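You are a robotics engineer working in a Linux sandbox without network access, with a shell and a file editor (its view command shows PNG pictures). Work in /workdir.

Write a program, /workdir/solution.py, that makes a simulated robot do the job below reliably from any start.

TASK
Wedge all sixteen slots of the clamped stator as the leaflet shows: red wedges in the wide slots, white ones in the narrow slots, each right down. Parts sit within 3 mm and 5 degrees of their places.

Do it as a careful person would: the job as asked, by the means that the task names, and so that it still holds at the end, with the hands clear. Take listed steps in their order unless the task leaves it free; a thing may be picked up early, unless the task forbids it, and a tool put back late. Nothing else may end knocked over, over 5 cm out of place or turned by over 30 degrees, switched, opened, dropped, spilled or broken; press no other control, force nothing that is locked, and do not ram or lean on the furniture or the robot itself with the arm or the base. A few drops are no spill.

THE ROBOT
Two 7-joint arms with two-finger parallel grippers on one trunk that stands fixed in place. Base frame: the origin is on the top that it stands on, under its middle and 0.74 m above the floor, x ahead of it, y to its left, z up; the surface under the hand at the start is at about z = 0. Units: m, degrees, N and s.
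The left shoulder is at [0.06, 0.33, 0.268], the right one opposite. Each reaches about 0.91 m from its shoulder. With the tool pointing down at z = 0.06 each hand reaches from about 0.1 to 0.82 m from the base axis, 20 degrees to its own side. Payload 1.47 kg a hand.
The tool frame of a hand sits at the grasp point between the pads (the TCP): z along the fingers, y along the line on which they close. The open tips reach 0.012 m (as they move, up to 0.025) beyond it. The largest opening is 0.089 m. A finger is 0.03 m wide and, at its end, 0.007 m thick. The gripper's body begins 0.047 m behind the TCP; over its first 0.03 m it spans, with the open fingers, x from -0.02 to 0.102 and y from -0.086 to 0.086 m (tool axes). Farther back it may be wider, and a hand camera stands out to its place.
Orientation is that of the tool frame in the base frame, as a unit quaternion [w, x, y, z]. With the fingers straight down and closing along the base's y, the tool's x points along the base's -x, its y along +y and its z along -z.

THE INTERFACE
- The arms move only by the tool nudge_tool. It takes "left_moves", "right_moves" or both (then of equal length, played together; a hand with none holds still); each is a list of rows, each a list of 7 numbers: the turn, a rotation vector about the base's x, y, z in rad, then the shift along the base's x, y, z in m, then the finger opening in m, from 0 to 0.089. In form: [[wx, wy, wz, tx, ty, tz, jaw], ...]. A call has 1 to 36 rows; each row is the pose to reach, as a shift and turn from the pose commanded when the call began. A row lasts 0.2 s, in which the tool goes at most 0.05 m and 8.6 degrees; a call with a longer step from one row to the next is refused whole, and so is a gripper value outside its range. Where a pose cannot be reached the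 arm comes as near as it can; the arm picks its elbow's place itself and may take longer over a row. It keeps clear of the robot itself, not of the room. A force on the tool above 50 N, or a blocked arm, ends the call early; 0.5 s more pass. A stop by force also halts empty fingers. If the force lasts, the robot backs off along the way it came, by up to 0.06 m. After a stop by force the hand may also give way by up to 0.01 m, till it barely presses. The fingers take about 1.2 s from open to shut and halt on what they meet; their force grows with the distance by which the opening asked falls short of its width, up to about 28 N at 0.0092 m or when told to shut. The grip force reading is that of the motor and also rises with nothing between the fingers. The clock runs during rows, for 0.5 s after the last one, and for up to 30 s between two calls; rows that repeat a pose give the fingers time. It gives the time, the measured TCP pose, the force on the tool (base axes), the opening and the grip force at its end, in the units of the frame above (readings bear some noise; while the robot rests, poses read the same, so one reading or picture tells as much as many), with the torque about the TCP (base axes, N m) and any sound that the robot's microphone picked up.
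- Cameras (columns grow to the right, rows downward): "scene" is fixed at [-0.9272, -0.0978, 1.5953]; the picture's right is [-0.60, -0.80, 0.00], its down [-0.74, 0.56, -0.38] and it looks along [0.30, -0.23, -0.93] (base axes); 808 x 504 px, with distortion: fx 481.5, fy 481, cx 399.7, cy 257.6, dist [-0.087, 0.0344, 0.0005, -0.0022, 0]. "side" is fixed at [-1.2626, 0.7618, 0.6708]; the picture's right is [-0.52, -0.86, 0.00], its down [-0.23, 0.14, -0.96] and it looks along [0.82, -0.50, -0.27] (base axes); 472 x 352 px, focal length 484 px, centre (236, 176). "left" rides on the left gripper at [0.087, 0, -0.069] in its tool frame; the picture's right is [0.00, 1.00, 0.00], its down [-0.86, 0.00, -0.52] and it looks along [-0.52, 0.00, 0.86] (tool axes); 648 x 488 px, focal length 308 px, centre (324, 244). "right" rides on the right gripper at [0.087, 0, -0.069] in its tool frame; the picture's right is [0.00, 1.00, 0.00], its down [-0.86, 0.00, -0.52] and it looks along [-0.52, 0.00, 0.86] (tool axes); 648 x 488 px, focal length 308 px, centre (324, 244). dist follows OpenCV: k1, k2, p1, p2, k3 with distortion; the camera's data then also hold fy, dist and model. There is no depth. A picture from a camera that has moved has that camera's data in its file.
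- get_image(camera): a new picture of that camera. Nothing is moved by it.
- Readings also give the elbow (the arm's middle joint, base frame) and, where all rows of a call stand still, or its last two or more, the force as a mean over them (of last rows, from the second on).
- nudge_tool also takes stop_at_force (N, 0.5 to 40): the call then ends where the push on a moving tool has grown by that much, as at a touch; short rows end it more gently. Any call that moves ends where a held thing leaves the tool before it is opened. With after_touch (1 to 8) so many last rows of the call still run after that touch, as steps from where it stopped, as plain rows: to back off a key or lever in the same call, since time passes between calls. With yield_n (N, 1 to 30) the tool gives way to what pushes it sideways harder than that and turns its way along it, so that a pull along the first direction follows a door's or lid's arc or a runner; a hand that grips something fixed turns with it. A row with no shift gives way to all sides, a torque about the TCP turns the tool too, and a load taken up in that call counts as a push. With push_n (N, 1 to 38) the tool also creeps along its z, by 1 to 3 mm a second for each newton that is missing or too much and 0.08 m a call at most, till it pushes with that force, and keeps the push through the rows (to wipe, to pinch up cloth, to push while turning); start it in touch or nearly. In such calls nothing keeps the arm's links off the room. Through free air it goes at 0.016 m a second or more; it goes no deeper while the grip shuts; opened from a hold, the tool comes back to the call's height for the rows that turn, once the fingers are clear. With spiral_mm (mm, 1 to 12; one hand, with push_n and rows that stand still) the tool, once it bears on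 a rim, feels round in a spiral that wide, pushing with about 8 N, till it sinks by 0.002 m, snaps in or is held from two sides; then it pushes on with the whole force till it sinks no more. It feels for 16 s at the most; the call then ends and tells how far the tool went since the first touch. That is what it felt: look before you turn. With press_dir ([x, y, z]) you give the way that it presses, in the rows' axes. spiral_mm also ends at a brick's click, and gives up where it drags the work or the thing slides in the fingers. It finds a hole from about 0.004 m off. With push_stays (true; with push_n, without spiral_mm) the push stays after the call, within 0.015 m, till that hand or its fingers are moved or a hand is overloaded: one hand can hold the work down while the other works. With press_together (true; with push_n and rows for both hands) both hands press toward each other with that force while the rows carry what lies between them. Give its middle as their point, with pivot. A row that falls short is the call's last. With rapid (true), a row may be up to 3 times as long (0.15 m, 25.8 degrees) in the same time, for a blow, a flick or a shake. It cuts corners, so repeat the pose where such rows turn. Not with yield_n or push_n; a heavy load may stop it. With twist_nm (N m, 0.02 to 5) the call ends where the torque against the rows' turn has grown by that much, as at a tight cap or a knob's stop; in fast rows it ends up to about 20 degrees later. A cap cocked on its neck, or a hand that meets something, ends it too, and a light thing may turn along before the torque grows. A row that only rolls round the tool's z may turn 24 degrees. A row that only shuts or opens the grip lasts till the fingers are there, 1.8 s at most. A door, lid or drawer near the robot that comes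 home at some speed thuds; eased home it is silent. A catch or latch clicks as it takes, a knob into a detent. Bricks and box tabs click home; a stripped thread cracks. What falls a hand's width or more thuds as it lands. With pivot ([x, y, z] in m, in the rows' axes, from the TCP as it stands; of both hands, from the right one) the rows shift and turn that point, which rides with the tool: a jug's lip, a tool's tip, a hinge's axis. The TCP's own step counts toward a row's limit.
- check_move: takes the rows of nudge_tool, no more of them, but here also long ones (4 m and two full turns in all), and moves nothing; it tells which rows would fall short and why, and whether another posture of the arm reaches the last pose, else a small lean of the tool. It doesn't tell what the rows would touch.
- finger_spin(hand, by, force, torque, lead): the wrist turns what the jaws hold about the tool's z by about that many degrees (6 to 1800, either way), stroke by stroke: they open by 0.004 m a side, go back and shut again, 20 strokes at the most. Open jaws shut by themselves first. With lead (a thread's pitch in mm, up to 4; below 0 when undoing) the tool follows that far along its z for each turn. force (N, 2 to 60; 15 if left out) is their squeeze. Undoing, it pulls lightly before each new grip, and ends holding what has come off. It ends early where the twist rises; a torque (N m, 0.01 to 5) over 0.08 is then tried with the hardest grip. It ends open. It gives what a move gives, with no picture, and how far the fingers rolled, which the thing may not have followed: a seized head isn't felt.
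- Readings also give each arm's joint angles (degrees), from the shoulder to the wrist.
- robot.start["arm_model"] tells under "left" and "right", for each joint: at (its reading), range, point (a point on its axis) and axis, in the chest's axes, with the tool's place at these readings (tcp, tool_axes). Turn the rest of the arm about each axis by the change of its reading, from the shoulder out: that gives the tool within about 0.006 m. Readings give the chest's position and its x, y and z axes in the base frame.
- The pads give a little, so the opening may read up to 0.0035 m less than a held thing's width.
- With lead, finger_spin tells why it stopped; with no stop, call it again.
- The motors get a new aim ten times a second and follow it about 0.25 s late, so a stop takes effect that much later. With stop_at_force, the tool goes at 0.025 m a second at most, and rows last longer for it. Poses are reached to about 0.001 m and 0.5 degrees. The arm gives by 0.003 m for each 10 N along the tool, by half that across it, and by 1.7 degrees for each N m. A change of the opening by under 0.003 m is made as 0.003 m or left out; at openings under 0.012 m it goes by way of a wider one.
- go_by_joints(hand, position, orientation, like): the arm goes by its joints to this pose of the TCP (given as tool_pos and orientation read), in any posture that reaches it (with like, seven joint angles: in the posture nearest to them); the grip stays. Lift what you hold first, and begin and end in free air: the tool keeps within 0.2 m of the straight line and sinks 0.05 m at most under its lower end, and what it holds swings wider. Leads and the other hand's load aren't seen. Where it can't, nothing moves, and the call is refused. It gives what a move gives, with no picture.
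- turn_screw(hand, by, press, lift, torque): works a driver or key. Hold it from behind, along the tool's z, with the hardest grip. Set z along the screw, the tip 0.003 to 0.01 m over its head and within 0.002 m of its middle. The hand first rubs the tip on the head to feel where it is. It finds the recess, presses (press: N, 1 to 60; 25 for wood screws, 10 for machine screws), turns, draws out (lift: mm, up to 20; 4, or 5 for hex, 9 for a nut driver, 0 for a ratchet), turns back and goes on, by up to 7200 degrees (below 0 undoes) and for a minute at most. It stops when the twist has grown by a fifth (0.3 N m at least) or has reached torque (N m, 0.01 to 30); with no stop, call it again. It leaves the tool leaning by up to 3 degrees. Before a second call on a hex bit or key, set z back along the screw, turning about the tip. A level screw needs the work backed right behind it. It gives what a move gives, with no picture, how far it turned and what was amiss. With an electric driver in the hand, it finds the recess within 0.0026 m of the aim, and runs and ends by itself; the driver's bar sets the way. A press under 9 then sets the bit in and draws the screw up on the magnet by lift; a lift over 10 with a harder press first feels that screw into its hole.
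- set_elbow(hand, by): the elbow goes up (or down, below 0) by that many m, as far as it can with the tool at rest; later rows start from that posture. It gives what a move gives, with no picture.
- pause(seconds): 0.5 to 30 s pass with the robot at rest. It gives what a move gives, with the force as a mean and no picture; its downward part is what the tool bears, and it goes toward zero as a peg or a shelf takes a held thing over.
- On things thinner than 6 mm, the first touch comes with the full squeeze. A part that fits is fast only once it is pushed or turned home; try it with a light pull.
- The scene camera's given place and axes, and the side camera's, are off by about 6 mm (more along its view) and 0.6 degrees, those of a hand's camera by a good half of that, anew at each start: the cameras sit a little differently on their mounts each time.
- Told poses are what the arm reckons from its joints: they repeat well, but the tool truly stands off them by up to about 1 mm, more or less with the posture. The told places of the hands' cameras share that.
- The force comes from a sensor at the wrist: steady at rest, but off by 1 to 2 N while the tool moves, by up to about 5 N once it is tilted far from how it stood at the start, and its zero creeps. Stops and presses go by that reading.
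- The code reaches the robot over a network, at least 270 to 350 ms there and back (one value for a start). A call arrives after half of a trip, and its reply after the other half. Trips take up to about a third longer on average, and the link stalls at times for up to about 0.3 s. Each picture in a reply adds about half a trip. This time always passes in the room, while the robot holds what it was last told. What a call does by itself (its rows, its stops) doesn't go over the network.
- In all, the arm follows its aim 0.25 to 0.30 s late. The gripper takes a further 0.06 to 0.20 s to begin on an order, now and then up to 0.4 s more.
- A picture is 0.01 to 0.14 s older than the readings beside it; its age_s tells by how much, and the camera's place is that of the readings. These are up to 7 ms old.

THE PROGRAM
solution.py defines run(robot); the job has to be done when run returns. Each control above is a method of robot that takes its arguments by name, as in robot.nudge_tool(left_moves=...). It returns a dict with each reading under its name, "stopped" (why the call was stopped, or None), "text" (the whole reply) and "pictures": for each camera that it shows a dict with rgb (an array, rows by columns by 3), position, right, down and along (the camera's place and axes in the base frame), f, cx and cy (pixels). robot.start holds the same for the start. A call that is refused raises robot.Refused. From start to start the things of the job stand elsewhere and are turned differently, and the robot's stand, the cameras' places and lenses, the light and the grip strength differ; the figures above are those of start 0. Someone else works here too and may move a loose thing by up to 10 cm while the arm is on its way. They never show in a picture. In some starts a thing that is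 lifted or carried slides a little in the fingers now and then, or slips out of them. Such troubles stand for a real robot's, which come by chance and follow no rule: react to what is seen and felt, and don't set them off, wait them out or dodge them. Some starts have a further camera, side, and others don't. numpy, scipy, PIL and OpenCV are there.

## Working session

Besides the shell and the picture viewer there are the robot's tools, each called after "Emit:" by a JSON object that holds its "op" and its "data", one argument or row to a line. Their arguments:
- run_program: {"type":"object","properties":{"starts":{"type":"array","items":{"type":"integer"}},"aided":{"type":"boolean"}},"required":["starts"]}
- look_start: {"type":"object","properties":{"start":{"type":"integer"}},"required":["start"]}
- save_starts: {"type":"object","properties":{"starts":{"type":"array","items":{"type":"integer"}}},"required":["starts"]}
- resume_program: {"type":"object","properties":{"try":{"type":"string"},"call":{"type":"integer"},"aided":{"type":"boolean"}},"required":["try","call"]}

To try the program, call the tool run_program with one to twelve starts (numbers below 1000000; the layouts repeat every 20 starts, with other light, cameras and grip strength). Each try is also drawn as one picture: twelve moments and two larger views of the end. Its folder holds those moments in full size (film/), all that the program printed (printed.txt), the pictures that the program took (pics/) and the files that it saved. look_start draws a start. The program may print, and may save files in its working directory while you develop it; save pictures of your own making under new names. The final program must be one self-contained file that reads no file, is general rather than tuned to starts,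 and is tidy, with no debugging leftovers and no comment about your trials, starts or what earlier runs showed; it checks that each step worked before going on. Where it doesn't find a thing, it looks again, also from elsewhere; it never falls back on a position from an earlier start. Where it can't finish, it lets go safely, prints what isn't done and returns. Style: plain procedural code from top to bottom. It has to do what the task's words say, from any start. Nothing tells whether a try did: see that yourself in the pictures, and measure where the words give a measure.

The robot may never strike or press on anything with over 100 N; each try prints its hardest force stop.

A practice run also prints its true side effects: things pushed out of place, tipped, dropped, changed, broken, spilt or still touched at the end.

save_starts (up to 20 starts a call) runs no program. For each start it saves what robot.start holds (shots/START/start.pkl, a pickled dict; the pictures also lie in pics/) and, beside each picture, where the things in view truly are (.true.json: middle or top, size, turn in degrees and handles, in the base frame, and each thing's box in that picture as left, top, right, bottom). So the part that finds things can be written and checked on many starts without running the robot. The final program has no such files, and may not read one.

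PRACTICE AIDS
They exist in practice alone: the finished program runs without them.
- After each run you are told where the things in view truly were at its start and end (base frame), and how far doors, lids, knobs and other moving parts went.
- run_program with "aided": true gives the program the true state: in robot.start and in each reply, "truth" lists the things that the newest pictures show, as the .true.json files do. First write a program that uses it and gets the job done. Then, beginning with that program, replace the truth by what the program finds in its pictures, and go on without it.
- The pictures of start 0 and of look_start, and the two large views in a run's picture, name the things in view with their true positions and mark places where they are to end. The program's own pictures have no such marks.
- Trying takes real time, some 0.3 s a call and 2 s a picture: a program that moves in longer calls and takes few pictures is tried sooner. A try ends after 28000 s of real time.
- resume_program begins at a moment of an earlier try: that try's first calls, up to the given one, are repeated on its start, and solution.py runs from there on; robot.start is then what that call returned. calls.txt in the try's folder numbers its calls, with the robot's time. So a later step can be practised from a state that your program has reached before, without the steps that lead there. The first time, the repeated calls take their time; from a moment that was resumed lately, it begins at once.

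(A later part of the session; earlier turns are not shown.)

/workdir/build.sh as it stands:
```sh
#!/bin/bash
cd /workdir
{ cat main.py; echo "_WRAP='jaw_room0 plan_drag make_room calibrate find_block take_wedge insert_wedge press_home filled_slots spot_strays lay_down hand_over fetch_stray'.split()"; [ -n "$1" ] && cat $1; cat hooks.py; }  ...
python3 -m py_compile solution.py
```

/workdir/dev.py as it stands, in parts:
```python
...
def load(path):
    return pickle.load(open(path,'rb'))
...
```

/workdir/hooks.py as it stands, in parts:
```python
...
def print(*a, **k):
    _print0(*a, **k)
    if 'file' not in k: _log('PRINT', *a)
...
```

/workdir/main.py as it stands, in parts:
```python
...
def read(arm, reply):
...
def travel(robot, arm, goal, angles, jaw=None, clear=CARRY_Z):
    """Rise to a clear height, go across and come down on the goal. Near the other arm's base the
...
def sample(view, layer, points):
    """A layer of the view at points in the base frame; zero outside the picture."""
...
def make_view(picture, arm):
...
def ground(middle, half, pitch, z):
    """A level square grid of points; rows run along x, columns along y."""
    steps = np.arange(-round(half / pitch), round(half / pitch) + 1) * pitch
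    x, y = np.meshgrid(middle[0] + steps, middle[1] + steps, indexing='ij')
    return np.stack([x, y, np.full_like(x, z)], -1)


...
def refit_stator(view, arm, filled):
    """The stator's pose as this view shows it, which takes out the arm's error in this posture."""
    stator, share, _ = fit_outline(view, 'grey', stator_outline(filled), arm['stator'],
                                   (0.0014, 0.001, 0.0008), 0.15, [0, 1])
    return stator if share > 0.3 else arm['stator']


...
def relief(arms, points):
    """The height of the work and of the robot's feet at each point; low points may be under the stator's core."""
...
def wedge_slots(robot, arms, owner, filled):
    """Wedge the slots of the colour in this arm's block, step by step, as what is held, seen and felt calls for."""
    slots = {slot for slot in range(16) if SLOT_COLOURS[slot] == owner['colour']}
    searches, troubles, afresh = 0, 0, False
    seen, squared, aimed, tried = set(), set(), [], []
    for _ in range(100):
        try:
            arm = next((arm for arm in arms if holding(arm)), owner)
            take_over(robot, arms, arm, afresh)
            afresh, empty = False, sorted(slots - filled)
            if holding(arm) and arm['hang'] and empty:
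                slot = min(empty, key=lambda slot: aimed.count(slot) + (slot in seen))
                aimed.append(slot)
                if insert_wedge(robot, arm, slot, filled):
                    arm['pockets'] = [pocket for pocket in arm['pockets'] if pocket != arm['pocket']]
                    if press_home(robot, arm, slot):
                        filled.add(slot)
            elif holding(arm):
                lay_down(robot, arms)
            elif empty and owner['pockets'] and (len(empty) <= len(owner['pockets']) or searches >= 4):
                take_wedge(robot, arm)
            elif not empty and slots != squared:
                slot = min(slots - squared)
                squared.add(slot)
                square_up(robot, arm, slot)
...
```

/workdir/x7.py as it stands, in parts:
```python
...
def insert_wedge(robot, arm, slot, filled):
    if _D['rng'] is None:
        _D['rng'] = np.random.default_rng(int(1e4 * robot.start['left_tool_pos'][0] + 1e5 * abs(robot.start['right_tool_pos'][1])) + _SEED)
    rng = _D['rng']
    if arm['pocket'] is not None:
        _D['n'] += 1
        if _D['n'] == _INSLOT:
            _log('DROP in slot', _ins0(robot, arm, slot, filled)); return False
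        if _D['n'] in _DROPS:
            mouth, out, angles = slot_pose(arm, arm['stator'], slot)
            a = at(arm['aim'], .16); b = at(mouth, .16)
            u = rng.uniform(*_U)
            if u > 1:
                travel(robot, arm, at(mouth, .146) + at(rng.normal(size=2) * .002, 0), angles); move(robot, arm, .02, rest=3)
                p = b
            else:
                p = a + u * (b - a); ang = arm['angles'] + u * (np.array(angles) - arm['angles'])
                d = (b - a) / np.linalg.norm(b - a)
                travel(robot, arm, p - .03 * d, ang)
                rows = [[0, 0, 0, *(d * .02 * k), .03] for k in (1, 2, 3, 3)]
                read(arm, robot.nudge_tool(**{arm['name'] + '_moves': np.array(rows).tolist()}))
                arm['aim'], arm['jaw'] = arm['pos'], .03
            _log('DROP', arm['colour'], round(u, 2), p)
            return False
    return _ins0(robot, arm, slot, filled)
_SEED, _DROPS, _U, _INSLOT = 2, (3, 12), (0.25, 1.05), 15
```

```bash
cd /workdir; python3 - <<'E'
s = open('main.py').read()
def rep(a, b):
    global s
    assert s.count(a) == 1, (s.count(a), a)
    s = s.replace(a, b)
rep('''if pocket != arm['pocket']]
''', '''if pocket != arm['pocket']]
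                    searches = 0 if arm['pocket'] is None else searches
''')
rep("for _ in range(100):", "for _ in range(150):")
open('main.py', 'w').write(s)
t = open('x7.py').read()
t = t.replace("travel(robot, arm, p - .03 * d, ang)", "travel(robot, arm, p - .05 * d, ang)").replace("[[0, 0, 0, *(d * .02 * k), .03] for k in (1, 2, 3, 3)]", "[[0, 0, 0, *(d * .035 * k), .03] for k in (1, 2, 3, 3)]")
t = t.replace("2, (3, 12), (0.25, 1.05), 15", "5, (2, 5, 7, 10, 13, 15), (0.3, 0.95), 0")
open('x14.py', 'w').write(t)
E
cp main.py main_v8.py; ./build.sh x14.py
```

```text
(no output)
```

Emit:
{"op": "run_program", "data": {
  "starts": [60,61,62,63,64,66,68,69],
  "aided": true
}}

```text
start 60: the program ran to its end; ended at 6064 s after 2231 calls; force stops 0; side effects: none; picture: runs/036_start60/film.png
truly, at the start (base frame, m): wide wedge middle [0.261, 0.148, 0.026], turned -94.0 degrees; narrow wedge middle [0.274, -0.242, 0.026], turned -112.0 degrees; wide wedge middle [0.297, 0.145, 0.026], turned -94.0 degrees; wide wedge middle [0.295, 0.107, 0.026], turned -94.0 degrees; narrow wedge middle [0.308, -0.255, 0.026], turned -112.0 degrees; narrow wedge middle [0.294, -0.291, 0.026], turned -112.0 degrees; stator leaflet middle [0.541, -0.116, 0.133], turned -86.0 degrees; narrow wedge block middle [0.251, -0.253, 0.009], turned -112.0 degrees; wide wedge block middle [0.242, 0.13, 0.009], turned -94.0 degrees; spinner nut middle [0.252, 0.222, 0.012], turned -90.0 degrees; fan impeller middle [0.352, 0.315, 0.011], turned -90.0 degrees; small thumb nut middle [0.195, 0.237, 0.007], turned -90.0 degrees; drive collar middle [0.248, 0.28, 0.005], turned -90.0 degrees; small thumb nut middle [0.195, 0.285, 0.007], turned -90.0 degrees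; motor rotor middle [0.225, 0.355, 0.065], turned -90.0 degrees; rotor block middle [0.225, 0.355, 0.013], turned -90.0 degrees
truly, at the end (base frame, m): wide wedge middle [0.282, -0.053, 0.052], turned -11.0 degrees; wide wedge middle [0.282, -0.126, 0.052], turned 11.0 degrees; narrow wedge middle [0.255, -0.121, 0.052], turned 146.0 degrees; narrow wedge middle [0.306, -0.111, 0.052], turned 55.0 degrees; wide wedge middle [0.457, -0.024, 0.002], turned -18.0 degrees; wide wedge middle [0.238, -0.097, 0.052], turned -79.0 degrees; narrow wedge middle [0.244, -0.069, 0.052], turned -124.0 degrees; narrow wedge middle [0.229, -0.155, 0.02], turned 171.0 degrees; wide wedge middle [0.474, -0.014, 0.002], turned 177.0 degrees; wide wedge middle [0.238, -0.083, 0.052], turned -102.0 degrees; narrow wedge middle [0.254, -0.059, 0.052], turned -146.0 degrees; narrow wedge middle [0.244, -0.111, 0.052], turned 124.0 degrees; wide wedge middle [0.268, -0.053, 0.052], turned -169.0 degrees; wide wedge middle [0.312, -0.083, 0.052], turned -78.0 degrees; narrow wedge middle [0.306, -0.069, 0.052], turned -57.0 degrees; narrow wedge middle [0.296, -0.059, 0.052], turned -34.0 degrees
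Not done: 2 of the red wedges.
Not done: 1 of the white wedges.

start 61: the program ran to its end; ended at 2903 s after 1075 calls; force stops 0; side effects: none; picture: runs/036_start61/film.png
truly, at the start (base frame, m): wide wedge middle [0.257, 0.187, 0.026], turned -109.0 degrees; wide wedge middle [0.245, 0.151, 0.026], turned -109.0 degrees; narrow wedge middle [0.162, -0.215, 0.026], turned -127.0 degrees; wide wedge middle [0.291, 0.176, 0.026], turned -109.0 degrees; wide wedge middle [0.279, 0.14, 0.026], turned -109.0 degrees; wide wedge middle [0.325, 0.164, 0.026], turned -109.0 degrees; wide wedge middle [0.313, 0.128, 0.026], turned -109.0 degrees; narrow wedge middle [0.243, -0.228, 0.026], turned -127.0 degrees; wide wedge middle [0.359, 0.153, 0.026], turned -109.0 degrees; wide wedge middle [0.347, 0.117, 0.026], turned -109.0 degrees; narrow wedge middle [0.272, -0.249, 0.026], turned -127.0 degrees; narrow wedge middle [0.249, -0.28, 0.026], turned -127.0 degrees; stator leaflet middle [0.462, -0.157, 0.133], turned -89.0 degrees; wide wedge block middle [0.302, 0.152, 0.009], turned -109.0 degrees; narrow wedge block middle [0.217, -0.232, 0.009], turned -127.0 degrees; spinner nut middle [0.252, 0.272, 0.012], turned -90.0 degrees
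truly, at the end (base frame, m): wide wedge middle [0.312, -0.047, 0.052], turned -101.0 degrees; wide wedge middle [0.282, -0.076, 0.052], turned 11.0 degrees; narrow wedge middle [0.296, -0.071, 0.052], turned -146.0 degrees; narrow wedge middle [0.296, -0.009, 0.052], turned 146.0 degrees; wide wedge middle [0.268, -0.076, 0.052], turned -11.0 degrees; wide wedge middle [0.282, -0.003, 0.052], turned 169.0 degrees; narrow wedge middle [0.244, -0.02, 0.052], turned 56.0 degrees; narrow wedge middle [0.254, -0.071, 0.052], turned 146.0 degrees; wide wedge middle [0.239, -0.033, 0.052], turned -101.0 degrees; wide wedge middle [0.267, -0.003, 0.052], turned 11.0 degrees; narrow wedge middle [0.254, -0.009, 0.052], turned 34.0 degrees; narrow wedge middle [0.306, -0.061, 0.052], turned 56.0 degrees; wide wedge middle [0.238, -0.047, 0.052], turned -79.0 degrees; wide wedge middle [0.311, -0.033, 0.052], turned -79.0 degrees; narrow wedge middle [0.306, -0.019, 0.052], turned -56.0 degrees; narrow wedge middle [0.244, -0.061, 0.052], turned -56.0 degrees
All eight red wedges are in and down.
All eight white wedges are in and down.

start 62: the program ran to its end; ended at 4136 s after 1545 calls; force stops 0; side effects: none; picture: runs/036_start62/film.png
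truly, at the start (base frame, m): wide wedge middle [0.169, 0.203, 0.026], turned -117.0 degrees; wide wedge middle [0.152, 0.169, 0.026], turned -117.0 degrees; wide wedge middle [0.201, 0.187, 0.026], turned -117.0 degrees; wide wedge middle [0.184, 0.153, 0.026], turned -117.0 degrees; wide wedge middle [0.234, 0.171, 0.026], turned -117.0 degrees; wide wedge middle [0.216, 0.137, 0.026], turned -117.0 degrees; wide wedge middle [0.266, 0.155, 0.026], turned -117.0 degrees; wide wedge middle [0.249, 0.121, 0.026], turned -117.0 degrees; stator leaflet middle [0.509, -0.143, 0.133], turned -88.0 degrees; narrow wedge block middle [0.194, -0.227, 0.009], turned -83.0 degrees; wide wedge block middle [0.209, 0.162, 0.009], turned -117.0 degrees; spinner nut middle [0.252, 0.272, 0.012], turned -90.0 degrees; small thumb nut middle [0.195, 0.287, 0.007], turned -90.0 degrees; fan impeller middle [0.352, 0.365, 0.011], turned -90.0 degrees; drive collar middle [0.248, 0.33, 0.005], turned -90.0 degrees; motor rotor middle [0.225, 0.405, 0.065], turned -90.0 degrees
truly, at the end (base frame, m): wide wedge middle [0.268, -0.076, 0.052], turned -11.0 degrees; wide wedge middle [0.282, -0.003, 0.052], turned -11.0 degrees; narrow wedge middle [0.244, -0.061, 0.052], turned 124.0 degrees; narrow wedge middle [0.306, -0.061, 0.052], turned -124.0 degrees; wide wedge middle [0.311, -0.047, 0.052], turned -101.0 degrees; wide wedge middle [0.282, -0.076, 0.052], turned 11.0 degrees; narrow wedge middle [0.296, -0.071, 0.052], turned 34.0 degrees; narrow wedge middle [0.254, -0.071, 0.052], turned -34.0 degrees; wide wedge middle [0.239, -0.047, 0.052], turned -79.0 degrees; wide wedge middle [0.239, -0.033, 0.052], turned -101.0 degrees; narrow wedge middle [0.254, -0.009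, 0.052], turned -146.0 degrees; narrow wedge middle [0.244, -0.019, 0.052], turned -124.0 degrees; wide wedge middle [0.268, -0.003, 0.052], turned 11.0 degrees; wide wedge middle [0.311, -0.033, 0.052], turned -79.0 degrees; narrow wedge middle [0.306, -0.019, 0.052], turned -56.0 degrees; narrow wedge middle [0.296, -0.009, 0.052], turned 146.0 degrees
All eight red wedges are in and down.
All eight white wedges are in and down.

start 63: the program ran to its end; ended at 5686 s after 2151 calls; force stops 0; side effects: none; picture: runs/036_start63/film.png
truly, at the start (base frame, m): wide wedge middle [0.266, 0.124, 0.026], turned -89.0 degrees; wide wedge middle [0.267, 0.086, 0.026], turned -89.0 degrees; narrow wedge middle [0.277, -0.199, 0.026], turned -109.0 degrees; wide wedge middle [0.302, 0.125, 0.026], turned -89.0 degrees; wide wedge middle [0.303, 0.087, 0.026], turned -89.0 degrees; narrow wedge middle [0.311, -0.211, 0.026], turned -109.0 degrees; stator leaflet middle [0.572, -0.011, 0.133], turned -82.0 degrees; wide wedge block middle [0.248, 0.104, 0.009], turned -89.0 degrees; spinner nut middle [0.302, 0.272, 0.012], turned -90.0 degrees; narrow wedge block middle [0.253, -0.211, 0.009], turned -109.0 degrees; small thumb nut middle [0.245, 0.287, 0.007], turned -90.0 degrees; drive collar middle [0.298, 0.33, 0.005], turned -90.0 degrees; fan impeller middle [0.402, 0.365, 0.011], turned -90.0 degrees; small thumb nut middle [0.245, 0.335, 0.007], turned -90.0 degrees; motor rotor middle [0.275, 0.405, 0.065], turned -90.0 degrees; rotor block middle [0.275, 0.405, 0.013], turned -90.0 degrees
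truly, at the end (base frame, m): wide wedge middle [0.362, -0.047, 0.052], turned -102.0 degrees; wide wedge middle [0.317, -0.077, 0.052], turned -11.0 degrees; narrow wedge middle [0.304, -0.071, 0.052], turned -33.0 degrees; narrow wedge middle [0.356, -0.06, 0.052], turned 56.0 degrees; wide wedge middle [0.285, 0.044, 0.02], turned 128.0 degrees; wide wedge middle [0.288, -0.032, 0.052], turned -101.0 degrees; narrow wedge middle [0.294, -0.019, 0.052], turned -124.0 degrees; narrow wedge middle [0.363, -0.165, 0.003], turned 129.0 degrees; wide wedge middle [0.332, -0.003, 0.052], turned -14.0 degrees; wide wedge middle [0.283, 0.021, 0.02], turned -30.0 degrees; narrow wedge middle [0.335, -0.157, 0.003], turned -36.0 degrees; narrow wedge middle [0.347, -0.164, 0.002], turned -1.0 degrees; wide wedge middle [0.318, -0.003, 0.052], turned 11.0 degrees; wide wedge middle [0.362, -0.033, 0.052], turned -79.0 degrees; narrow wedge middle [0.356, -0.019, 0.052], turned -57.0 degrees; narrow wedge middle [0.304, -0.009, 0.052], turned -146.0 degrees
Not done: 2 of the red wedges.
Not done: 3 of the white wedges.

start 64: the program ran to its end; ended at 4168 s after 1562 calls; force stops 0; side effects: none; picture: runs/036_start64/film.png
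truly, at the start (base frame, m): wide wedge middle [0.265, 0.254, 0.026], turned -117.0 degrees; stator leaflet middle [0.444, 0.109, 0.133], turned -103.0 degrees; narrow wedge block middle [0.18, -0.142, 0.009], turned -117.0 degrees; fan impeller middle [0.302, 0.465, 0.011], turned -90.0 degrees; wide wedge block middle [0.208, 0.262, 0.009], turned -117.0 degrees; spinner nut middle [0.202, 0.372, 0.012], turned -90.0 degrees; drive collar middle [0.198, 0.43, 0.005], turned -90.0 degrees; fan motor leaflet middle [0.483, 0.63, 0.133], turned -90.0 degrees; small thumb nut middle [0.145, 0.387, 0.007], turned -90.0 degrees
truly, at the end (base frame, m): wide wedge middle [0.188, 0.053, 0.052], turned 101.0 degrees; wide wedge middle [0.261, 0.053, 0.052], turned -101.0 degrees; narrow wedge middle [0.204, 0.091, 0.052], turned -144.0 degrees; narrow wedge middle [0.26, -0.087, 0.002], turned -166.0 degrees; wide wedge middle [0.232, 0.097, 0.052], turned 169.0 degrees; wide wedge middle [0.218, 0.024, 0.052], turned -11.0 degrees; narrow wedge middle [0.194, 0.081, 0.052], turned -124.0 degrees; narrow wedge middle [0.256, 0.039, 0.052], turned 53.0 degrees; wide wedge middle [0.217, 0.096, 0.052], turned 11.0 degrees; wide wedge middle [0.189, 0.067, 0.052], turned -101.0 degrees; narrow wedge middle [0.386, 0.326, 0.002], turned -25.0 degrees; narrow wedge middle [0.204, 0.029, 0.052], turned -35.0 degrees; wide wedge middle [0.262, 0.067, 0.052], turned -79.0 degrees; wide wedge middle [0.232, 0.024, 0.052], turned 11.0 degrees; narrow wedge middle [0.256, 0.081, 0.052], turned -57.0 degrees; narrow wedge middle [0.267, -0.121, 0.002], turned 134.0 degrees
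Trouble: the right arm was stopped on its way (out of reach)
Trouble: the right arm was stopped on its way (out of reach)
All eight red wedges are in and down.
Not done: 3 of the white wedges.

start 66: the program ran to its end; ended at 2203 s after 826 calls; force stops 0; side effects: none; picture: runs/036_start66/film.png
truly, at the start (base frame, m): wide wedge middle [0.261, 0.22, 0.026], turned -99.0 degrees; wide wedge middle [0.256, 0.183, 0.026], turned -99.0 degrees; wide wedge middle [0.297, 0.215, 0.026], turned -99.0 degrees; wide wedge middle [0.291, 0.177, 0.026], turned -99.0 degrees; wide wedge middle [0.332, 0.209, 0.026], turned -99.0 degrees; wide wedge middle [0.327, 0.172, 0.026], turned -99.0 degrees; narrow wedge middle [0.233, -0.11, 0.026], turned -99.0 degrees; narrow wedge middle [0.228, -0.147, 0.026], turned -99.0 degrees; wide wedge middle [0.368, 0.204, 0.026], turned -99.0 degrees; wide wedge middle [0.362, 0.167, 0.026], turned -99.0 degrees; narrow wedge middle [0.269, -0.115, 0.026], turned -99.0 degrees; narrow wedge middle [0.263, -0.153, 0.026], turned -99.0 degrees; stator leaflet middle [0.553, 0.013, 0.133], turned -82.0 degrees; wide wedge block middle [0.312, 0.193, 0.009], turned -99.0 degrees; narrow wedge block middle [0.213, -0.126, 0.009], turned -99.0 degrees; spinner nut middle [0.302, 0.322, 0.012], turned -90.0 degrees
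truly, at the end (base frame, m): wide wedge middle [0.333, 0.047, 0.052], turned -11.0 degrees; wide wedge middle [0.318, -0.026, 0.052], turned 169.0 degrees; narrow wedge middle [0.346, -0.021, 0.052], turned -146.0 degrees; narrow wedge middle [0.346, 0.041, 0.052], turned -33.0 degrees; wide wedge middle [0.361, 0.003, 0.052], turned -101.0 degrees; wide wedge middle [0.332, -0.026, 0.052], turned -169.0 degrees; narrow wedge middle [0.294, -0.011, 0.052], turned -56.0 degrees; narrow wedge middle [0.304, -0.021, 0.052], turned -34.0 degrees; wide wedge middle [0.289, 0.003, 0.052], turned -79.0 degrees; wide wedge middle [0.289, 0.017, 0.052], turned -101.0 degrees; narrow wedge middle [0.304, 0.041, 0.052], turned -146.0 degrees; narrow wedge middle [0.356, -0.011, 0.052], turned -124.0 degrees; wide wedge middle [0.318, 0.047, 0.052], turned -169.0 degrees; wide wedge middle [0.361, 0.017, 0.052], turned -79.0 degrees; narrow wedge middle [0.356, 0.031, 0.052], turned -56.0 degrees; narrow wedge middle [0.294, 0.031, 0.052], turned -124.0 degrees
All eight red wedges are in and down.
All eight white wedges are in and down.

start 68: the program ran to its end; ended at 2576 s after 954 calls; force stops 0; side effects: none; picture: runs/036_start68/film.png
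truly, at the start (base frame, m): wide wedge middle [0.189, 0.196, 0.026], turned -83.0 degrees; wide wedge middle [0.194, 0.158, 0.026], turned -83.0 degrees; narrow wedge middle [0.233, -0.189, 0.026], turned -66.0 degrees; narrow wedge middle [0.248, -0.224, 0.026], turned -66.0 degrees; wide wedge middle [0.225, 0.201, 0.026], turned -83.0 degrees; wide wedge middle [0.23, 0.163, 0.026], turned -83.0 degrees; narrow wedge middle [0.266, -0.175, 0.026], turned -66.0 degrees; narrow wedge middle [0.281, -0.209, 0.026], turned -66.0 degrees; wide wedge middle [0.261, 0.205, 0.026], turned -83.0 degrees; wide wedge middle [0.266, 0.168, 0.026], turned -83.0 degrees; narrow wedge middle [0.299, -0.16, 0.026], turned -66.0 degrees; narrow wedge middle [0.314, -0.195, 0.026], turned -66.0 degrees; wide wedge middle [0.296, 0.21, 0.026], turned -83.0 degrees; wide wedge middle [0.301, 0.172, 0.026], turned -83.0 degrees; narrow wedge middle [0.332, -0.145, 0.026], turned -66.0 degrees; narrow wedge middle [0.347, -0.18, 0.026], turned -66.0 degrees
truly, at the end (base frame, m): wide wedge middle [0.332, 0.047, 0.052], turned -11.0 degrees; wide wedge middle [0.361, 0.003, 0.052], turned -101.0 degrees; narrow wedge middle [0.304, -0.021, 0.052], turned -34.0 degrees; narrow wedge middle [0.346, 0.041, 0.052], turned -34.0 degrees; wide wedge middle [0.318, -0.026, 0.052], turned 169.0 degrees; wide wedge middle [0.288, 0.003, 0.052], turned -79.0 degrees; narrow wedge middle [0.346, -0.021, 0.052], turned -146.0 degrees; narrow wedge middle [0.356, -0.01, 0.052], turned -124.0 degrees; wide wedge middle [0.333, -0.026, 0.052], turned 11.0 degrees; wide wedge middle [0.289, 0.017, 0.052], turned -101.0 degrees; narrow wedge middle [0.294, 0.031, 0.052], turned -124.0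 degrees; narrow wedge middle [0.294, -0.011, 0.052], turned -56.0 degrees; wide wedge middle [0.318, 0.047, 0.052], turned -169.0 degrees; wide wedge middle [0.362, 0.017, 0.052], turned -79.0 degrees; narrow wedge middle [0.356, 0.031, 0.052], turned -56.0 degrees; narrow wedge middle [0.304, 0.041, 0.052], turned 34.0 degrees
All eight red wedges are in and down.
All eight white wedges are in and down.

start 69: the program ran to its end; ended at 2765 s after 1033 calls; force stops 0; side effects: none; picture: runs/036_start69/film.png
truly, at the start (base frame, m): narrow wedge middle [0.281, -0.261, 0.026], turned -71.0 degrees; narrow wedge middle [0.303, -0.214, 0.026], turned -71.0 degrees; narrow wedge middle [0.316, -0.25, 0.026], turned -71.0 degrees; wide wedge middle [0.206, 0.131, 0.026], turned -126.0 degrees; narrow wedge middle [0.337, -0.202, 0.026], turned -71.0 degrees; narrow wedge middle [0.35, -0.238, 0.026], turned -71.0 degrees; wide wedge middle [0.235, 0.109, 0.026], turned -126.0 degrees; wide wedge middle [0.212, 0.079, 0.026], turned -126.0 degrees; narrow wedge middle [0.371, -0.191, 0.026], turned -71.0 degrees; narrow wedge middle [0.384, -0.226, 0.026], turned -71.0 degrees; stator leaflet middle [0.532, 0.036, 0.133], turned -95.0 degrees; spinner nut middle [0.302, 0.272, 0.012], turned -90.0 degrees; narrow wedge block middle [0.326, -0.226, 0.009], turned -71.0 degrees; fan impeller middle [0.402, 0.365, 0.011], turned -90.0 degrees; drive collar middle [0.298, 0.33, 0.005], turned -90.0 degrees; small thumb nut middle [0.245, 0.287, 0.007], turned -90.0 degrees
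truly, at the end (base frame, m): wide wedge middle [0.332, -0.004, 0.052], turned -11.0 degrees; wide wedge middle [0.317, -0.076, 0.052], turned 169.0 degrees; narrow wedge middle [0.294, -0.061, 0.052], turned 124.0 degrees; narrow wedge middle [0.356, -0.061, 0.052], turned -124.0 degrees; wide wedge middle [0.362, -0.047, 0.052], turned -101.0 degrees; wide wedge middle [0.332, -0.077, 0.052], turned -169.0 degrees; narrow wedge middle [0.346, -0.009, 0.052], turned 146.0 degrees; narrow wedge middle [0.304, -0.071, 0.052], turned -34.0 degrees; wide wedge middle [0.289, -0.047, 0.052], turned -79.0 degrees; wide wedge middle [0.289, -0.033, 0.052], turned -101.0 degrees; narrow wedge middle [0.304, -0.009, 0.052], turned -146.0 degrees; narrow wedge middle [0.294, -0.02, 0.052], turned -124.0 degrees; wide wedge middle [0.318, -0.004, 0.052], turned 11.0 degrees; wide wedge middle [0.361, -0.033, 0.052], turned -79.0 degrees; narrow wedge middle [0.356, -0.019, 0.052], turned -56.0 degrees; narrow wedge middle [0.346, -0.071, 0.052], turned -146.0 degrees
All eight red wedges are in and down.
All eight white wedges are in and down.
```

```bash
cd /workdir; cat > dg2 <<'E'
#!/bin/bash
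./dg $1 400 | grep -vE "^[0-9]+ [0-9.]+ [lr] (drag|pick)" | sed -E "s/\('(wide|narr)', /(/g; s/, 90\)/)/g; s/\b0\././g; s/offset.*//; s/, /,/g" | uniq -c | sed 's/^ *1 //; s/^ *//' | cut -c1-${2:-120}
E
chmod +x dg2; ./dg2 036_start63 | head -90
```

```text
DROP red .74 [.3164 .0203 .16 ]
truth [([.278,.015,.02],-30.0)]
plan_drag -> (([.2723,.0222,5.5851]),(.0193),([.025 ,.0433,. ]))
truth [([.28,.018,.02],-30.0)]
plan [.2793 .049 2.2737] .0194 .013 
plan_drag -> (([.274 ,.0247,5.5851]),(.0193),([.025 ,.0433,. ]))
plan [.2795 .0494 2.2781] .0154 .013 
truth [([.28,.018,.02],-30.0),]
truth [([.28,.018,.02],-30.0)]
DROP red .4 [.2764 .0556 .16 ]
truth [([.242,.074,.02],-47.0),([.28,.018,.02],-30.0)]
truth [([.243,.074,.02],-47.0),([.28,.018,.02],-30.0)]
DROP red .39 [.2717 .0455 .16 ]
truth [([.283,.041,.02],127.0),([.243,.074,.02],-47.0),([.28,.018,.02],-31.0)]
plan [ .2567 .0865 -2.3899] .018 .013 
hand_over -> None
truth [([.283,.041,.02],127.0),([.28,.018,.02],-31.0)]
plan_drag -> (([.2731,.0222,5.5851]),(.0193),([. ,.05,. ]))
truth [([.284,.043,.02],128.0),([.281,.02,.02],-31.0)]
plan [.28 .0487 2.2518] .0194 .013 
plan_drag -> (([.2733,.0227,5.5851]),(.0193),([. ,.05,. ]))
truth [([.285,.044,.02],128.0),([.282,.021,.02],-32.0)]
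plan_drag -> (([.2744,.0248,5.5851]),(.0193),([.025 ,.0433,. ]))
plan [.2806 .0485 2.2338] .0194 .013 
plan [ .2536 .0051 -3.3498] .0154 .013 
truth [([.285,.044,.02],128.0),([.283,.021,.02],-30.0)]
plan_drag -> (([.276 ,.0247,5.5851]),(.0193),([.025 ,.0433,. ]))
plan_drag -> (([.2767,.0253,5.5851]),(.0193),([.025 ,.0433,. ]))
2  plan_drag -> (([.2766,.0253,5.5851]),(.0193),([.025 ,.0433,. ]))
plan [.2816 .0498 2.284 ] .0194 .013 
plan [.2819 .0498 2.2797] .0194 .013 
plan [.2817 .0496 2.2825] .0154 .013 
plan_drag -> (([.2768,.0256,5.5851]),(.0193),([.025 ,.0433,. ]))
plan [.2819 .0498 2.2826] .0194 .013 
plan_drag -> (([.2764,.0248,5.5851]),(.0193),([.025 ,.0433,. ]))
truth [([.285,.044,.02],128.0),([.283,.021,.02],-30.0),]
truth [([.285,.044,.02],128.0),([.283,.021,.02],-30.0)]
DROP white .64 [ .3215 -.076 .16 ]
truth [([.285,.044,.02],128.0),([.283,.021,.02],-30.0),([.288,-.119,.02],-54.0)]
plan [ .2736 -.1292 .6295] .016 .013 
plan [ .2736 -.1293 .6349] .016 .013 
plan_drag -> (([ .2881,-.1185,.6981]),(.0193),([-.05,. ,. ]))
truth [([.285,.044,.02],128.0),([.283,.021,.02],-30.0),([.288,-.119,.02],-52.0)]
plan [ .266 -.1352 3.8022] .016 .013 
truth [([.285,.044,.02],128.0),([.283,.021,.02],-30.0),([.288,-.119,.02],-52.0),]
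truth [([.285,.044,.02],128.0),([.283,.021,.02],-30.0),([.288,-.119,.02],-52.0)]
DROP white .42 [ .2767 -.1619 .16 ]
truth [([.285,.044,.02],128.0),([.283,.021,.02],-30.0),([.288,-.119,.02],-52.0),([.299,-.162,.002],9.0)]
DROP white .51 [ .2889 -.1435 .16 ]
truth [([.285,.044,.02],128.0),([.31,-.15,.004],115.0,95),([.283,.021,.02],-30.0),([.288,-.119,.02],-52.0),([.299,-.162,
plan [ .2736 -.129 .6625] .016 .013 
plan [ .2729 -.1295 .6617] .016 .013 
plan [ .2742 -.1288 .6656] .016 .013 
plan [ .2811 -.1242 .6609] .012 .013 
plan_drag -> (([ .2877,-.1186,.6981]),(.0193),([-.025 ,-.0433,. ]))
truth [([.285,.044,.02],128.0),([.312,-.156,.004],119.0,95),([.283,.021,.02],-30.0),([.284,-.157,.003],-35.0,94),([.299,
plan_drag -> (([ .2839,-.1575,1.3963]),(.0068),([.05,. ,. ]))
truth [([.285,.044,.02],128.0),([.363,-.165,.003],129.0,94),([.283,.021,.02],-30.0),([.335,-.157,.003],-36.0,94),([.347,
PRINT Not done: 2 of the red wedges.
PRINT Not done: 3 of the white wedges.
```

```bash
cd /workdir; ./dg 036_start63 110 | sed -E "s/\('(wide|narr)', /(/g; s/, 90\)/)/g; s/\b0\././g; s/offset.*//; s/, /,/g" | sed -n '1,26p'; echo ...;  ./dg 036_start63 200 | sed -E "s/\('(wide|narr)', /(/g; s/, 90\)/)/g; s/\b0\././g; s/offset.*//; s/, /,/g" | awk '/DROP white/{c=1} c' | cut -c1-100 | sed -n '3,20p'; python3 - <<'E'
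import pickle,cv2,glob,numpy as np
fs=sorted(glob.glob('/workdir/runs/036_start63/v*.pkl'))
ims=[]
for f in fs:
    n=int(f[-8:-4])
    if 1330<n<1420:
        pic,arm,T,w=pickle.load(open(f,'rb'))
        if w=='look_round': ims.append(cv2.resize(pic['rgb'][...,::-1],(486,366),interpolation=cv2.INTER_AREA))
cv2.imwrite('/workdir/m.png',np.hstack(ims[:4]))
E
```

```text
DROP red .74 [.3164 .0203 .16 ]
 truth [([.278,.015,.02],-30.0)]
 plan_drag -> (([.2723,.0222,5.5851]),(.0193),([.025 ,.0433,. ]))
95 231.9 r drag [.2722,.0226,.0458] w .0 TOUCH
96 233.2 r drag [.2721,.0226,.0457] w .0 
97 234.8 r drag [.2742,.0255,.0457] w .0 TOUCH
98 236.6 r drag [.2737,.0256,.1586] w .0 
 truth [([.28,.018,.02],-30.0)]
 plan [.2793 .049 2.2737] .0194 .013 
118 290.2 r pick [.2798,.0492,.0475] w .0191 TOUCH
119 292.2 r pick [.2798,.0492,.0475] w .0 
120 294.5 r pick [.2794,.0488,.0677] w .0 
121 297.1 r pick [.2792,.049,.1598] w .0 
 plan_drag -> (([.274 ,.0247,5.5851]),(.0193),([.025 ,.0433,. ]))
174 448.3 r drag [.2743,.0253,.0459] w .0 TOUCH
175 449.6 r drag [.2742,.0253,.0459] w .0 
176 451.0 r drag [.2743,.0253,.0459] w .0 TOUCH
177 452.7 r drag [.2738,.0255,.1583] w .0 
 plan [.2795 .0494 2.2781] .0154 .013 
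229 594.2 r pick [.2799,.0494,.0477] w .0148 TOUCH
230 596.1 r pick [.28,.0495,.0476] w .0 
231 598.4 r pick [.2797,.0492,.0677] w .0 
232 600.9 r pick [.2797,.0495,.1599] w .0 
 truth [([.28,.018,.02],-30.0),]
 truth [([.28,.018,.02],-30.0)]
DROP red .4 [.2764 .0556 .16 ]
...
 plan [ .2736 -.1292 .6295] .016 .013 
1303 3437.1 l pick [.2735,-.1292,.0473] w .0159 TOUCH
1304 3439.0 l pick [.2735,-.1292,.0472] w .0 
1305 3441.4 l pick [.2737,-.1294,.0674] w .0 
1306 3443.9 l pick [.2733,-.1291,.1598] w .0 
 plan [ .2736 -.1293 .6349] .016 .013 
1326 3497.9 l pick [.2736,-.1289,.0472] w .0165 TOUCH
1327 3499.8 l pick [.2737,-.1291,.0472] w .0 
1328 3501.9 l pick [.2736,-.1288,.0677] w .0 
1329 3504.3 l pick [.2731,-.1293,.1601] w .0 
 plan_drag -> (([ .2881,-.1185,.6981]),(.0193),([-.05,. ,. ]))
1381 3651.0 l drag [.2877,-.1187,.0456] w .0 TOUCH
1382 3652.3 l drag [.2878,-.119,.0454] w .0 
1383 3653.9 l drag [.2867,-.1191,.046] w .0 TOUCH
1384 3655.6 l drag [.2866,-.119,.158] w .0 
 truth [([.285,.044,.02],128.0),([.283,.021,.02],-30.0),([.288,-.119,.02],-52.0)]
 plan [ .266 -.1352 3.8022] .016 .013 
1436 3804.8 l pick [.2661,-.1355,.0472] w .0159 TOUCH
```

```bash
cd /workdir; cat > t43.py <<'E'
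import pickle,glob,cv2,numpy as np
from main import *
arms=pickle.load(open('runs/033_start117/arms.pkl','rb'))
pic,arm,_,who=pickle.load(open('runs/033_start117/v0002.pkl','rb')); arm['mount']=arms[0]['mount']; v=make_view(pic,arm)
v['rgb']=pic['rgb'].astype(np.float32)
st=refit_stator(v,arms[0],range(16)); ims=[]
for z in (0.022,0.078):
    g=ground(st,0.11,0.0004,z); im=np.uint8(sample(v,'rgb',g))[...,::-1].copy()
    m=(arms and relief(arms,np.dstack([g[...,:2],g[...,2]*0+1]))*1000).astype(np.uint8)
    e=cv2.Canny(m,1,2)>0; im[e]=(0,255,0)
    ims.append(im)
    if z<0.03:
        w=sample(v,'warm',g); n,l,s,c=cv2.connectedComponentsWithStats(np.uint8(w<np.percentile(w,50)-0.25))
        for i in range(1,n):
            p=(c[i][::-1]-275)*0.4
            if 100<s[i,4]<1500 and abs(p[0])>40 and abs(p[1])>60: print(p.round(1),s[i,2:4]*0.4)
cv2.imwrite('m.png',np.hstack(ims))
E
python3 t43.py
```

```text
[-56.9  81.5] [8.8 8. ]
[-56.9 -81.8] [8.  6.8]
[  51.2 -107.1] [ 8.8 20.4]
[ 56.4 -82. ] [8.  7.2]
[56.5 81.6] [8.  7.2]
```

View /workdir/m.png

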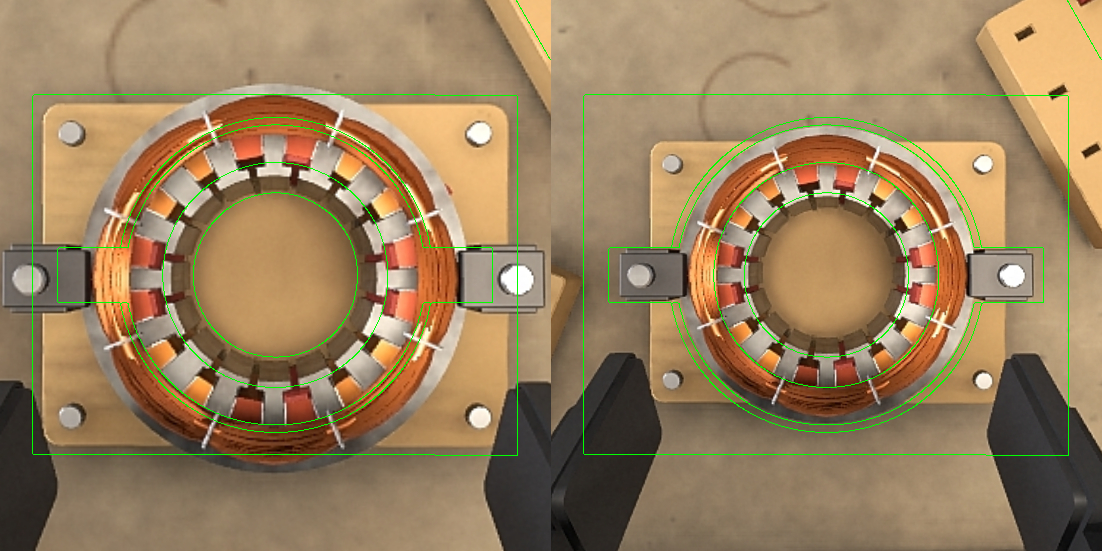

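```bash
cd /workdir; ./dg2 036_start64 110 | awk '/DROP white/{c=1} c' | head -50; echo; ./dg2 036_start60 110 | head -60
```

```text
DROP white .5 [ .2256 -.0186 .16 ]
truth [([.249,-.089,.002],-140.0)]
plan [ .2607 -.1006 2.2761] .016 -.005 
1039 2764.8 l travel<hand_over [.3406,.0005,.2798] w .0 SLIP
hand_over -> None
truth [([.328,.284,.002],-176.0)]
plan [ .3267 .3024 -1.4928] .016 -.005 
1087 2896.6 r travel<hand_over [.3294,.2269,.1791] w .0 SLIP
hand_over -> None
1088 2898.9 r swing<park<take_over [.329,.2258,.3826] w .0 right hand out of reach,approached as far as the ar
truth [([.386,.326,.002],-25.0)]
plan_drag -> (([.386 ,.3264,. ]),(.0014),([. ,.04,. ]))
PRINT Trouble: the right arm was stopped on its way (out of reach)
1138 3040.4 r swing<park<take_over [.3227,.3243,.1831] w .0 right hand out of reach,approached as far as the a
plan [.3862 .3262 4.6216] .0273 -.005 
PRINT Trouble: the right arm was stopped on its way (out of reach)
1189 3172.1 r swing<park<take_over [.3188,.3247,.1855] w .0272 right hand out of reach,approached as far as th
DROP white .81 [ .1993 -.002 .16 ]
truth [([.386,.326,.002],-25.0),([.219,-.093,.002],-179.0)]
DROP white .42 [ .1751 -.0645 .16 ]
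truth [([.178,-.072,.002],-119.0),([.386,.326,.002],-25.0),([.219,-.093,.002],-179.0)]
truth [([.386,.326,.002],-25.0),([.219,-.093,.002],-179.0)]
truth [([.178,-.072,.002],-119.0),([.386,.326,.002],-25.0),([.219,-.093,.002],-179.0)]
plan_drag -> (([ .1781,-.0703,. ]),(.0014),([-.01,. ,. ]))
truth [([.166,-.073,.002],-120.0),([.386,.326,.002],-25.0),([.219,-.093,.002],-179.0)]
plan [ .1664 -.0717 -.5081] .012 -.005 
truth [([.178,-.062,.002],-162.0),([.386,.326,.002],-25.0),([.219,-.093,.002],-179.0)]
plan_drag -> (([ .1784,-.0607,1.0472]),(.0014),([.05,. ,. ]))
truth [([.224,-.066,.002],-162.0),([.386,.326,.002],-25.0),([.236,-.094,.002],166.0)]
plan [ .2289 -.0785 1.8849] .016 -.005 
truth [([.224,-.066,.002],-162.0),([.386,.326,.002],-25.0),([.236,-.096,.002],166.0)]
plan [ .2292 -.0786 1.8874] .016 -.005 
truth [([.224,-.066,.002],-162.0),([.386,.326,.002],-25.0),([.236,-.097,.002],167.0)]
plan [ .2289 -.0789 1.8842] .016 -.005 
truth [([.224,-.066,.002],-162.0),([.386,.326,.002],-25.0),([.236,-.098,.002],167.0)]
plan [ .2292 -.0796 1.8855] .016 -.005 
truth [([.224,-.066,.002],-162.0),([.386,.326,.002],-25.0),([.237,-.099,.002],167.0)]
plan_drag -> (([ .2242,-.0629,1.0472]),(.0014),([ .0433,-.025 ,. ]))
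truth [([.26,-.087,.002],-166.0),([.386,.326,.002],-25.0),([.267,-.118,.002],134.0)]
plan [ .2647 -.101 1.8105] .016 -.005 
truth [([.26,-.087,.002],-166.0),([.386,.326,.002],-25.0),([.268,-.119,.002],134.0)]
plan [ .2648 -.1019 1.8077] .016 -.005 
truth [([.26,-.087,.002],-166.0),([.386,.326,.002],-25.0),([.268,-.12,.002],134.0)]
plan [ .2651 -.1023 1.8151] .016 -.005 
truth [([.26,-.087,.002],-166.0),([.386,.326,.002],-25.0),([.267,-.121,.002],134.0)]
plan [ .2653 -.1026 1.8174] .016 -.005 
PRINT All eight red wedges are in and down.
PRINT Not done: 3 of the white wedges.

DROP red .56 [.2894 .0346 .16 ]
truth [([.319,.047,.002],-125.0)]
plan [.3041 .0571 5.6751] .014 -.005 
hand_over -> None
DROP red .32 [.2632 .0586 .16 ]
truth [([.268,.066,.002],157.0),]
plan [.2683 .0662 4.3081] .018 -.005 
lay_down -> None
truth [([.276,.05,.002],-150.0),]
plan [.2668 .0648 5.2336] .014 -.005 
217 562.3 r travel<hand_over [.3403,-.0003,.1805] w .0 SLIP
hand_over -> None
truth [([.434,-.031,.002],-168.0),]
plan [ .4309 -.0131 -1.3851] .018 -.005 
plan [ .4308 -.0129 -1.374 ] .018 -.005 
284 739.9 r take_wedge<wedge_slots [.2252,.15,.0925] w .0 SLIP
DROP red .84 [ .2976 -.0576 .16 ]
truth [([.366,-.051,.002],-45.0),([.434,-.031,.002],-168.0),]
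plan_drag -> (([ .3825,-.0196,4.7124]),(.0014),([.05,. ,. ]))
truth [([.409,-.05,.002],-45.0),([.437,-.031,.002],-168.0),]
plan_drag -> (([ .4082,-.0503,4.7124]),(.0014),([.03,. ,. ]))
truth [([.418,-.049,.002],-45.0),([.443,-.03,.002],-166.0),]
plan_drag -> (([ .4164,-.0506,4.7124]),(.0014),([.02,. ,. ]))
truth [([.432,-.048,.002],-36.0),([.454,-.027,.002],-178.0),]
plan_drag -> (([ .4291,-.0518,4.7124]),(.0014),([.04,. ,. ]))
truth [([.434,-.048,.002],-29.0),([.456,-.027,.002],-179.0),]
plan_drag -> (([ .4332,-.0504,4.7124]),(.0014),([.04,. ,. ]))
truth [([.44,-.047,.002],-21.0),([.46,-.026,.002],-179.0),]
plan_drag -> (([ .4392,-.0492,4.7124]),(.0014),([.0346,.02 ,. ]))
truth [([.455,-.038,.002],-17.0),([.472,-.024,.002],177.0),]
plan_drag -> (([ .4535,-.0457,. ]),(.0014),([. ,.05,. ]))
truth [([.457,-.024,.002],-18.0),([.474,-.014,.002],177.0),]
plan [.4745 .0043 4.6871] .018 -.005 
plan [ .475 .0047 -1.6147] .018 -.005 
plan [.4756 .004 4.6647] .018 -.005 
plan_drag -> None
plan [ .4745 -.0142 4.6606] .018 -.005 
plan_drag -> None
plan [ .4743 -.0136 -1.6138] .018 -.005 
DROP white .49 [ .2955 -.1758 .16 ]
truth [([.457,-.024,.002],-18.0),([.474,-.014,.002],177.0),([.317,-.231,.002],-105.0)]
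plan_drag -> (([ .324 ,-.2228,1.2217]),(.0014),([.04,. ,. ]))
truth [([.457,-.024,.002],-18.0),([.474,-.014,.002],177.0),([.355,-.235,.002],-106.0)]
plan [ .3554 -.2349 -.2724] .016 -.005 
lay_down -> None
truth [([.457,-.024,.002],-18.0),([.474,-.014,.002],177.0),([.154,-.16,.002],-30.0)]
truth [([.457,-.024,.002],-18.0),([.474,-.014,.002],177.0),]
truth [([.457,-.024,.002],-18.0),([.474,-.014,.002],177.0),([.154,-.16,.002],-30.0)]
plan [ .1545 -.1601 1.0476] .016 -.005 
lay_down -> None
truth [([.457,-.024,.002],-18.0),([.474,-.014,.002],177.0),([.154,-.159,.002],-30.0)]
truth [([.457,-.024,.002],-18.0),([.474,-.014,.002],177.0),]
truth [([.457,-.024,.002],-18.0),([.474,-.014,.002],177.0),([.154,-.159,.002],-30.0)]
plan [ .155 -.1588 1.0401] .016 -.005 
lay_down -> None
truth [([.457,-.024,.002],-18.0),([.474,-.014,.002],177.0),([.154,-.16,.002],-30.0)]
truth [([.457,-.024,.002],-18.0),([.474,-.014,.002],177.0),]
truth [([.457,-.024,.002],-18.0),([.474,-.014,.002],177.0),([.154,-.16,.002],-30.0)]
DROP white .47 [ .2536 -.1981 .16 ]
truth [([.457,-.024,.002],-18.0),([.474,-.014,.002],177.0),([.229,-.247,.02],-86.0),([.154,-.16,.002],-30.0)]
```

```bash
cd /workdir; cat > t44.py <<'E'
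import pickle,glob,cv2,numpy as np,sys
from main import *
np.set_printoptions(precision=3,suppress=True,linewidth=200)
ims=[]
for d in sorted(glob.glob('runs/036_*')):
    for f in sorted(glob.glob(d+'/v00*.pkl')):
        pic,arm,T,who=pickle.load(open(f,'rb'))
        if who=='survey' and 'stator' in arm:
            L=[t for t in T if t['name']=='stator leaflet']
            if L and not ims: print(L[0])
            v=make_view(pic,arm); v['rgb']=pic['rgb'].astype(np.float32)
            g=ground(arm['stator'][:2]+[0.12,0],0.25,0.0012,0.0); im=np.uint8(sample(v,'rgb',g))[...,::-1].copy()
            ims.append(im[100:]); break
cv2.imwrite('m.png',np.vstack([np.hstack(ims[:4]),np.hstack(ims[4:8])]))
E
python3 t44.py
```

```text
(no output)
```

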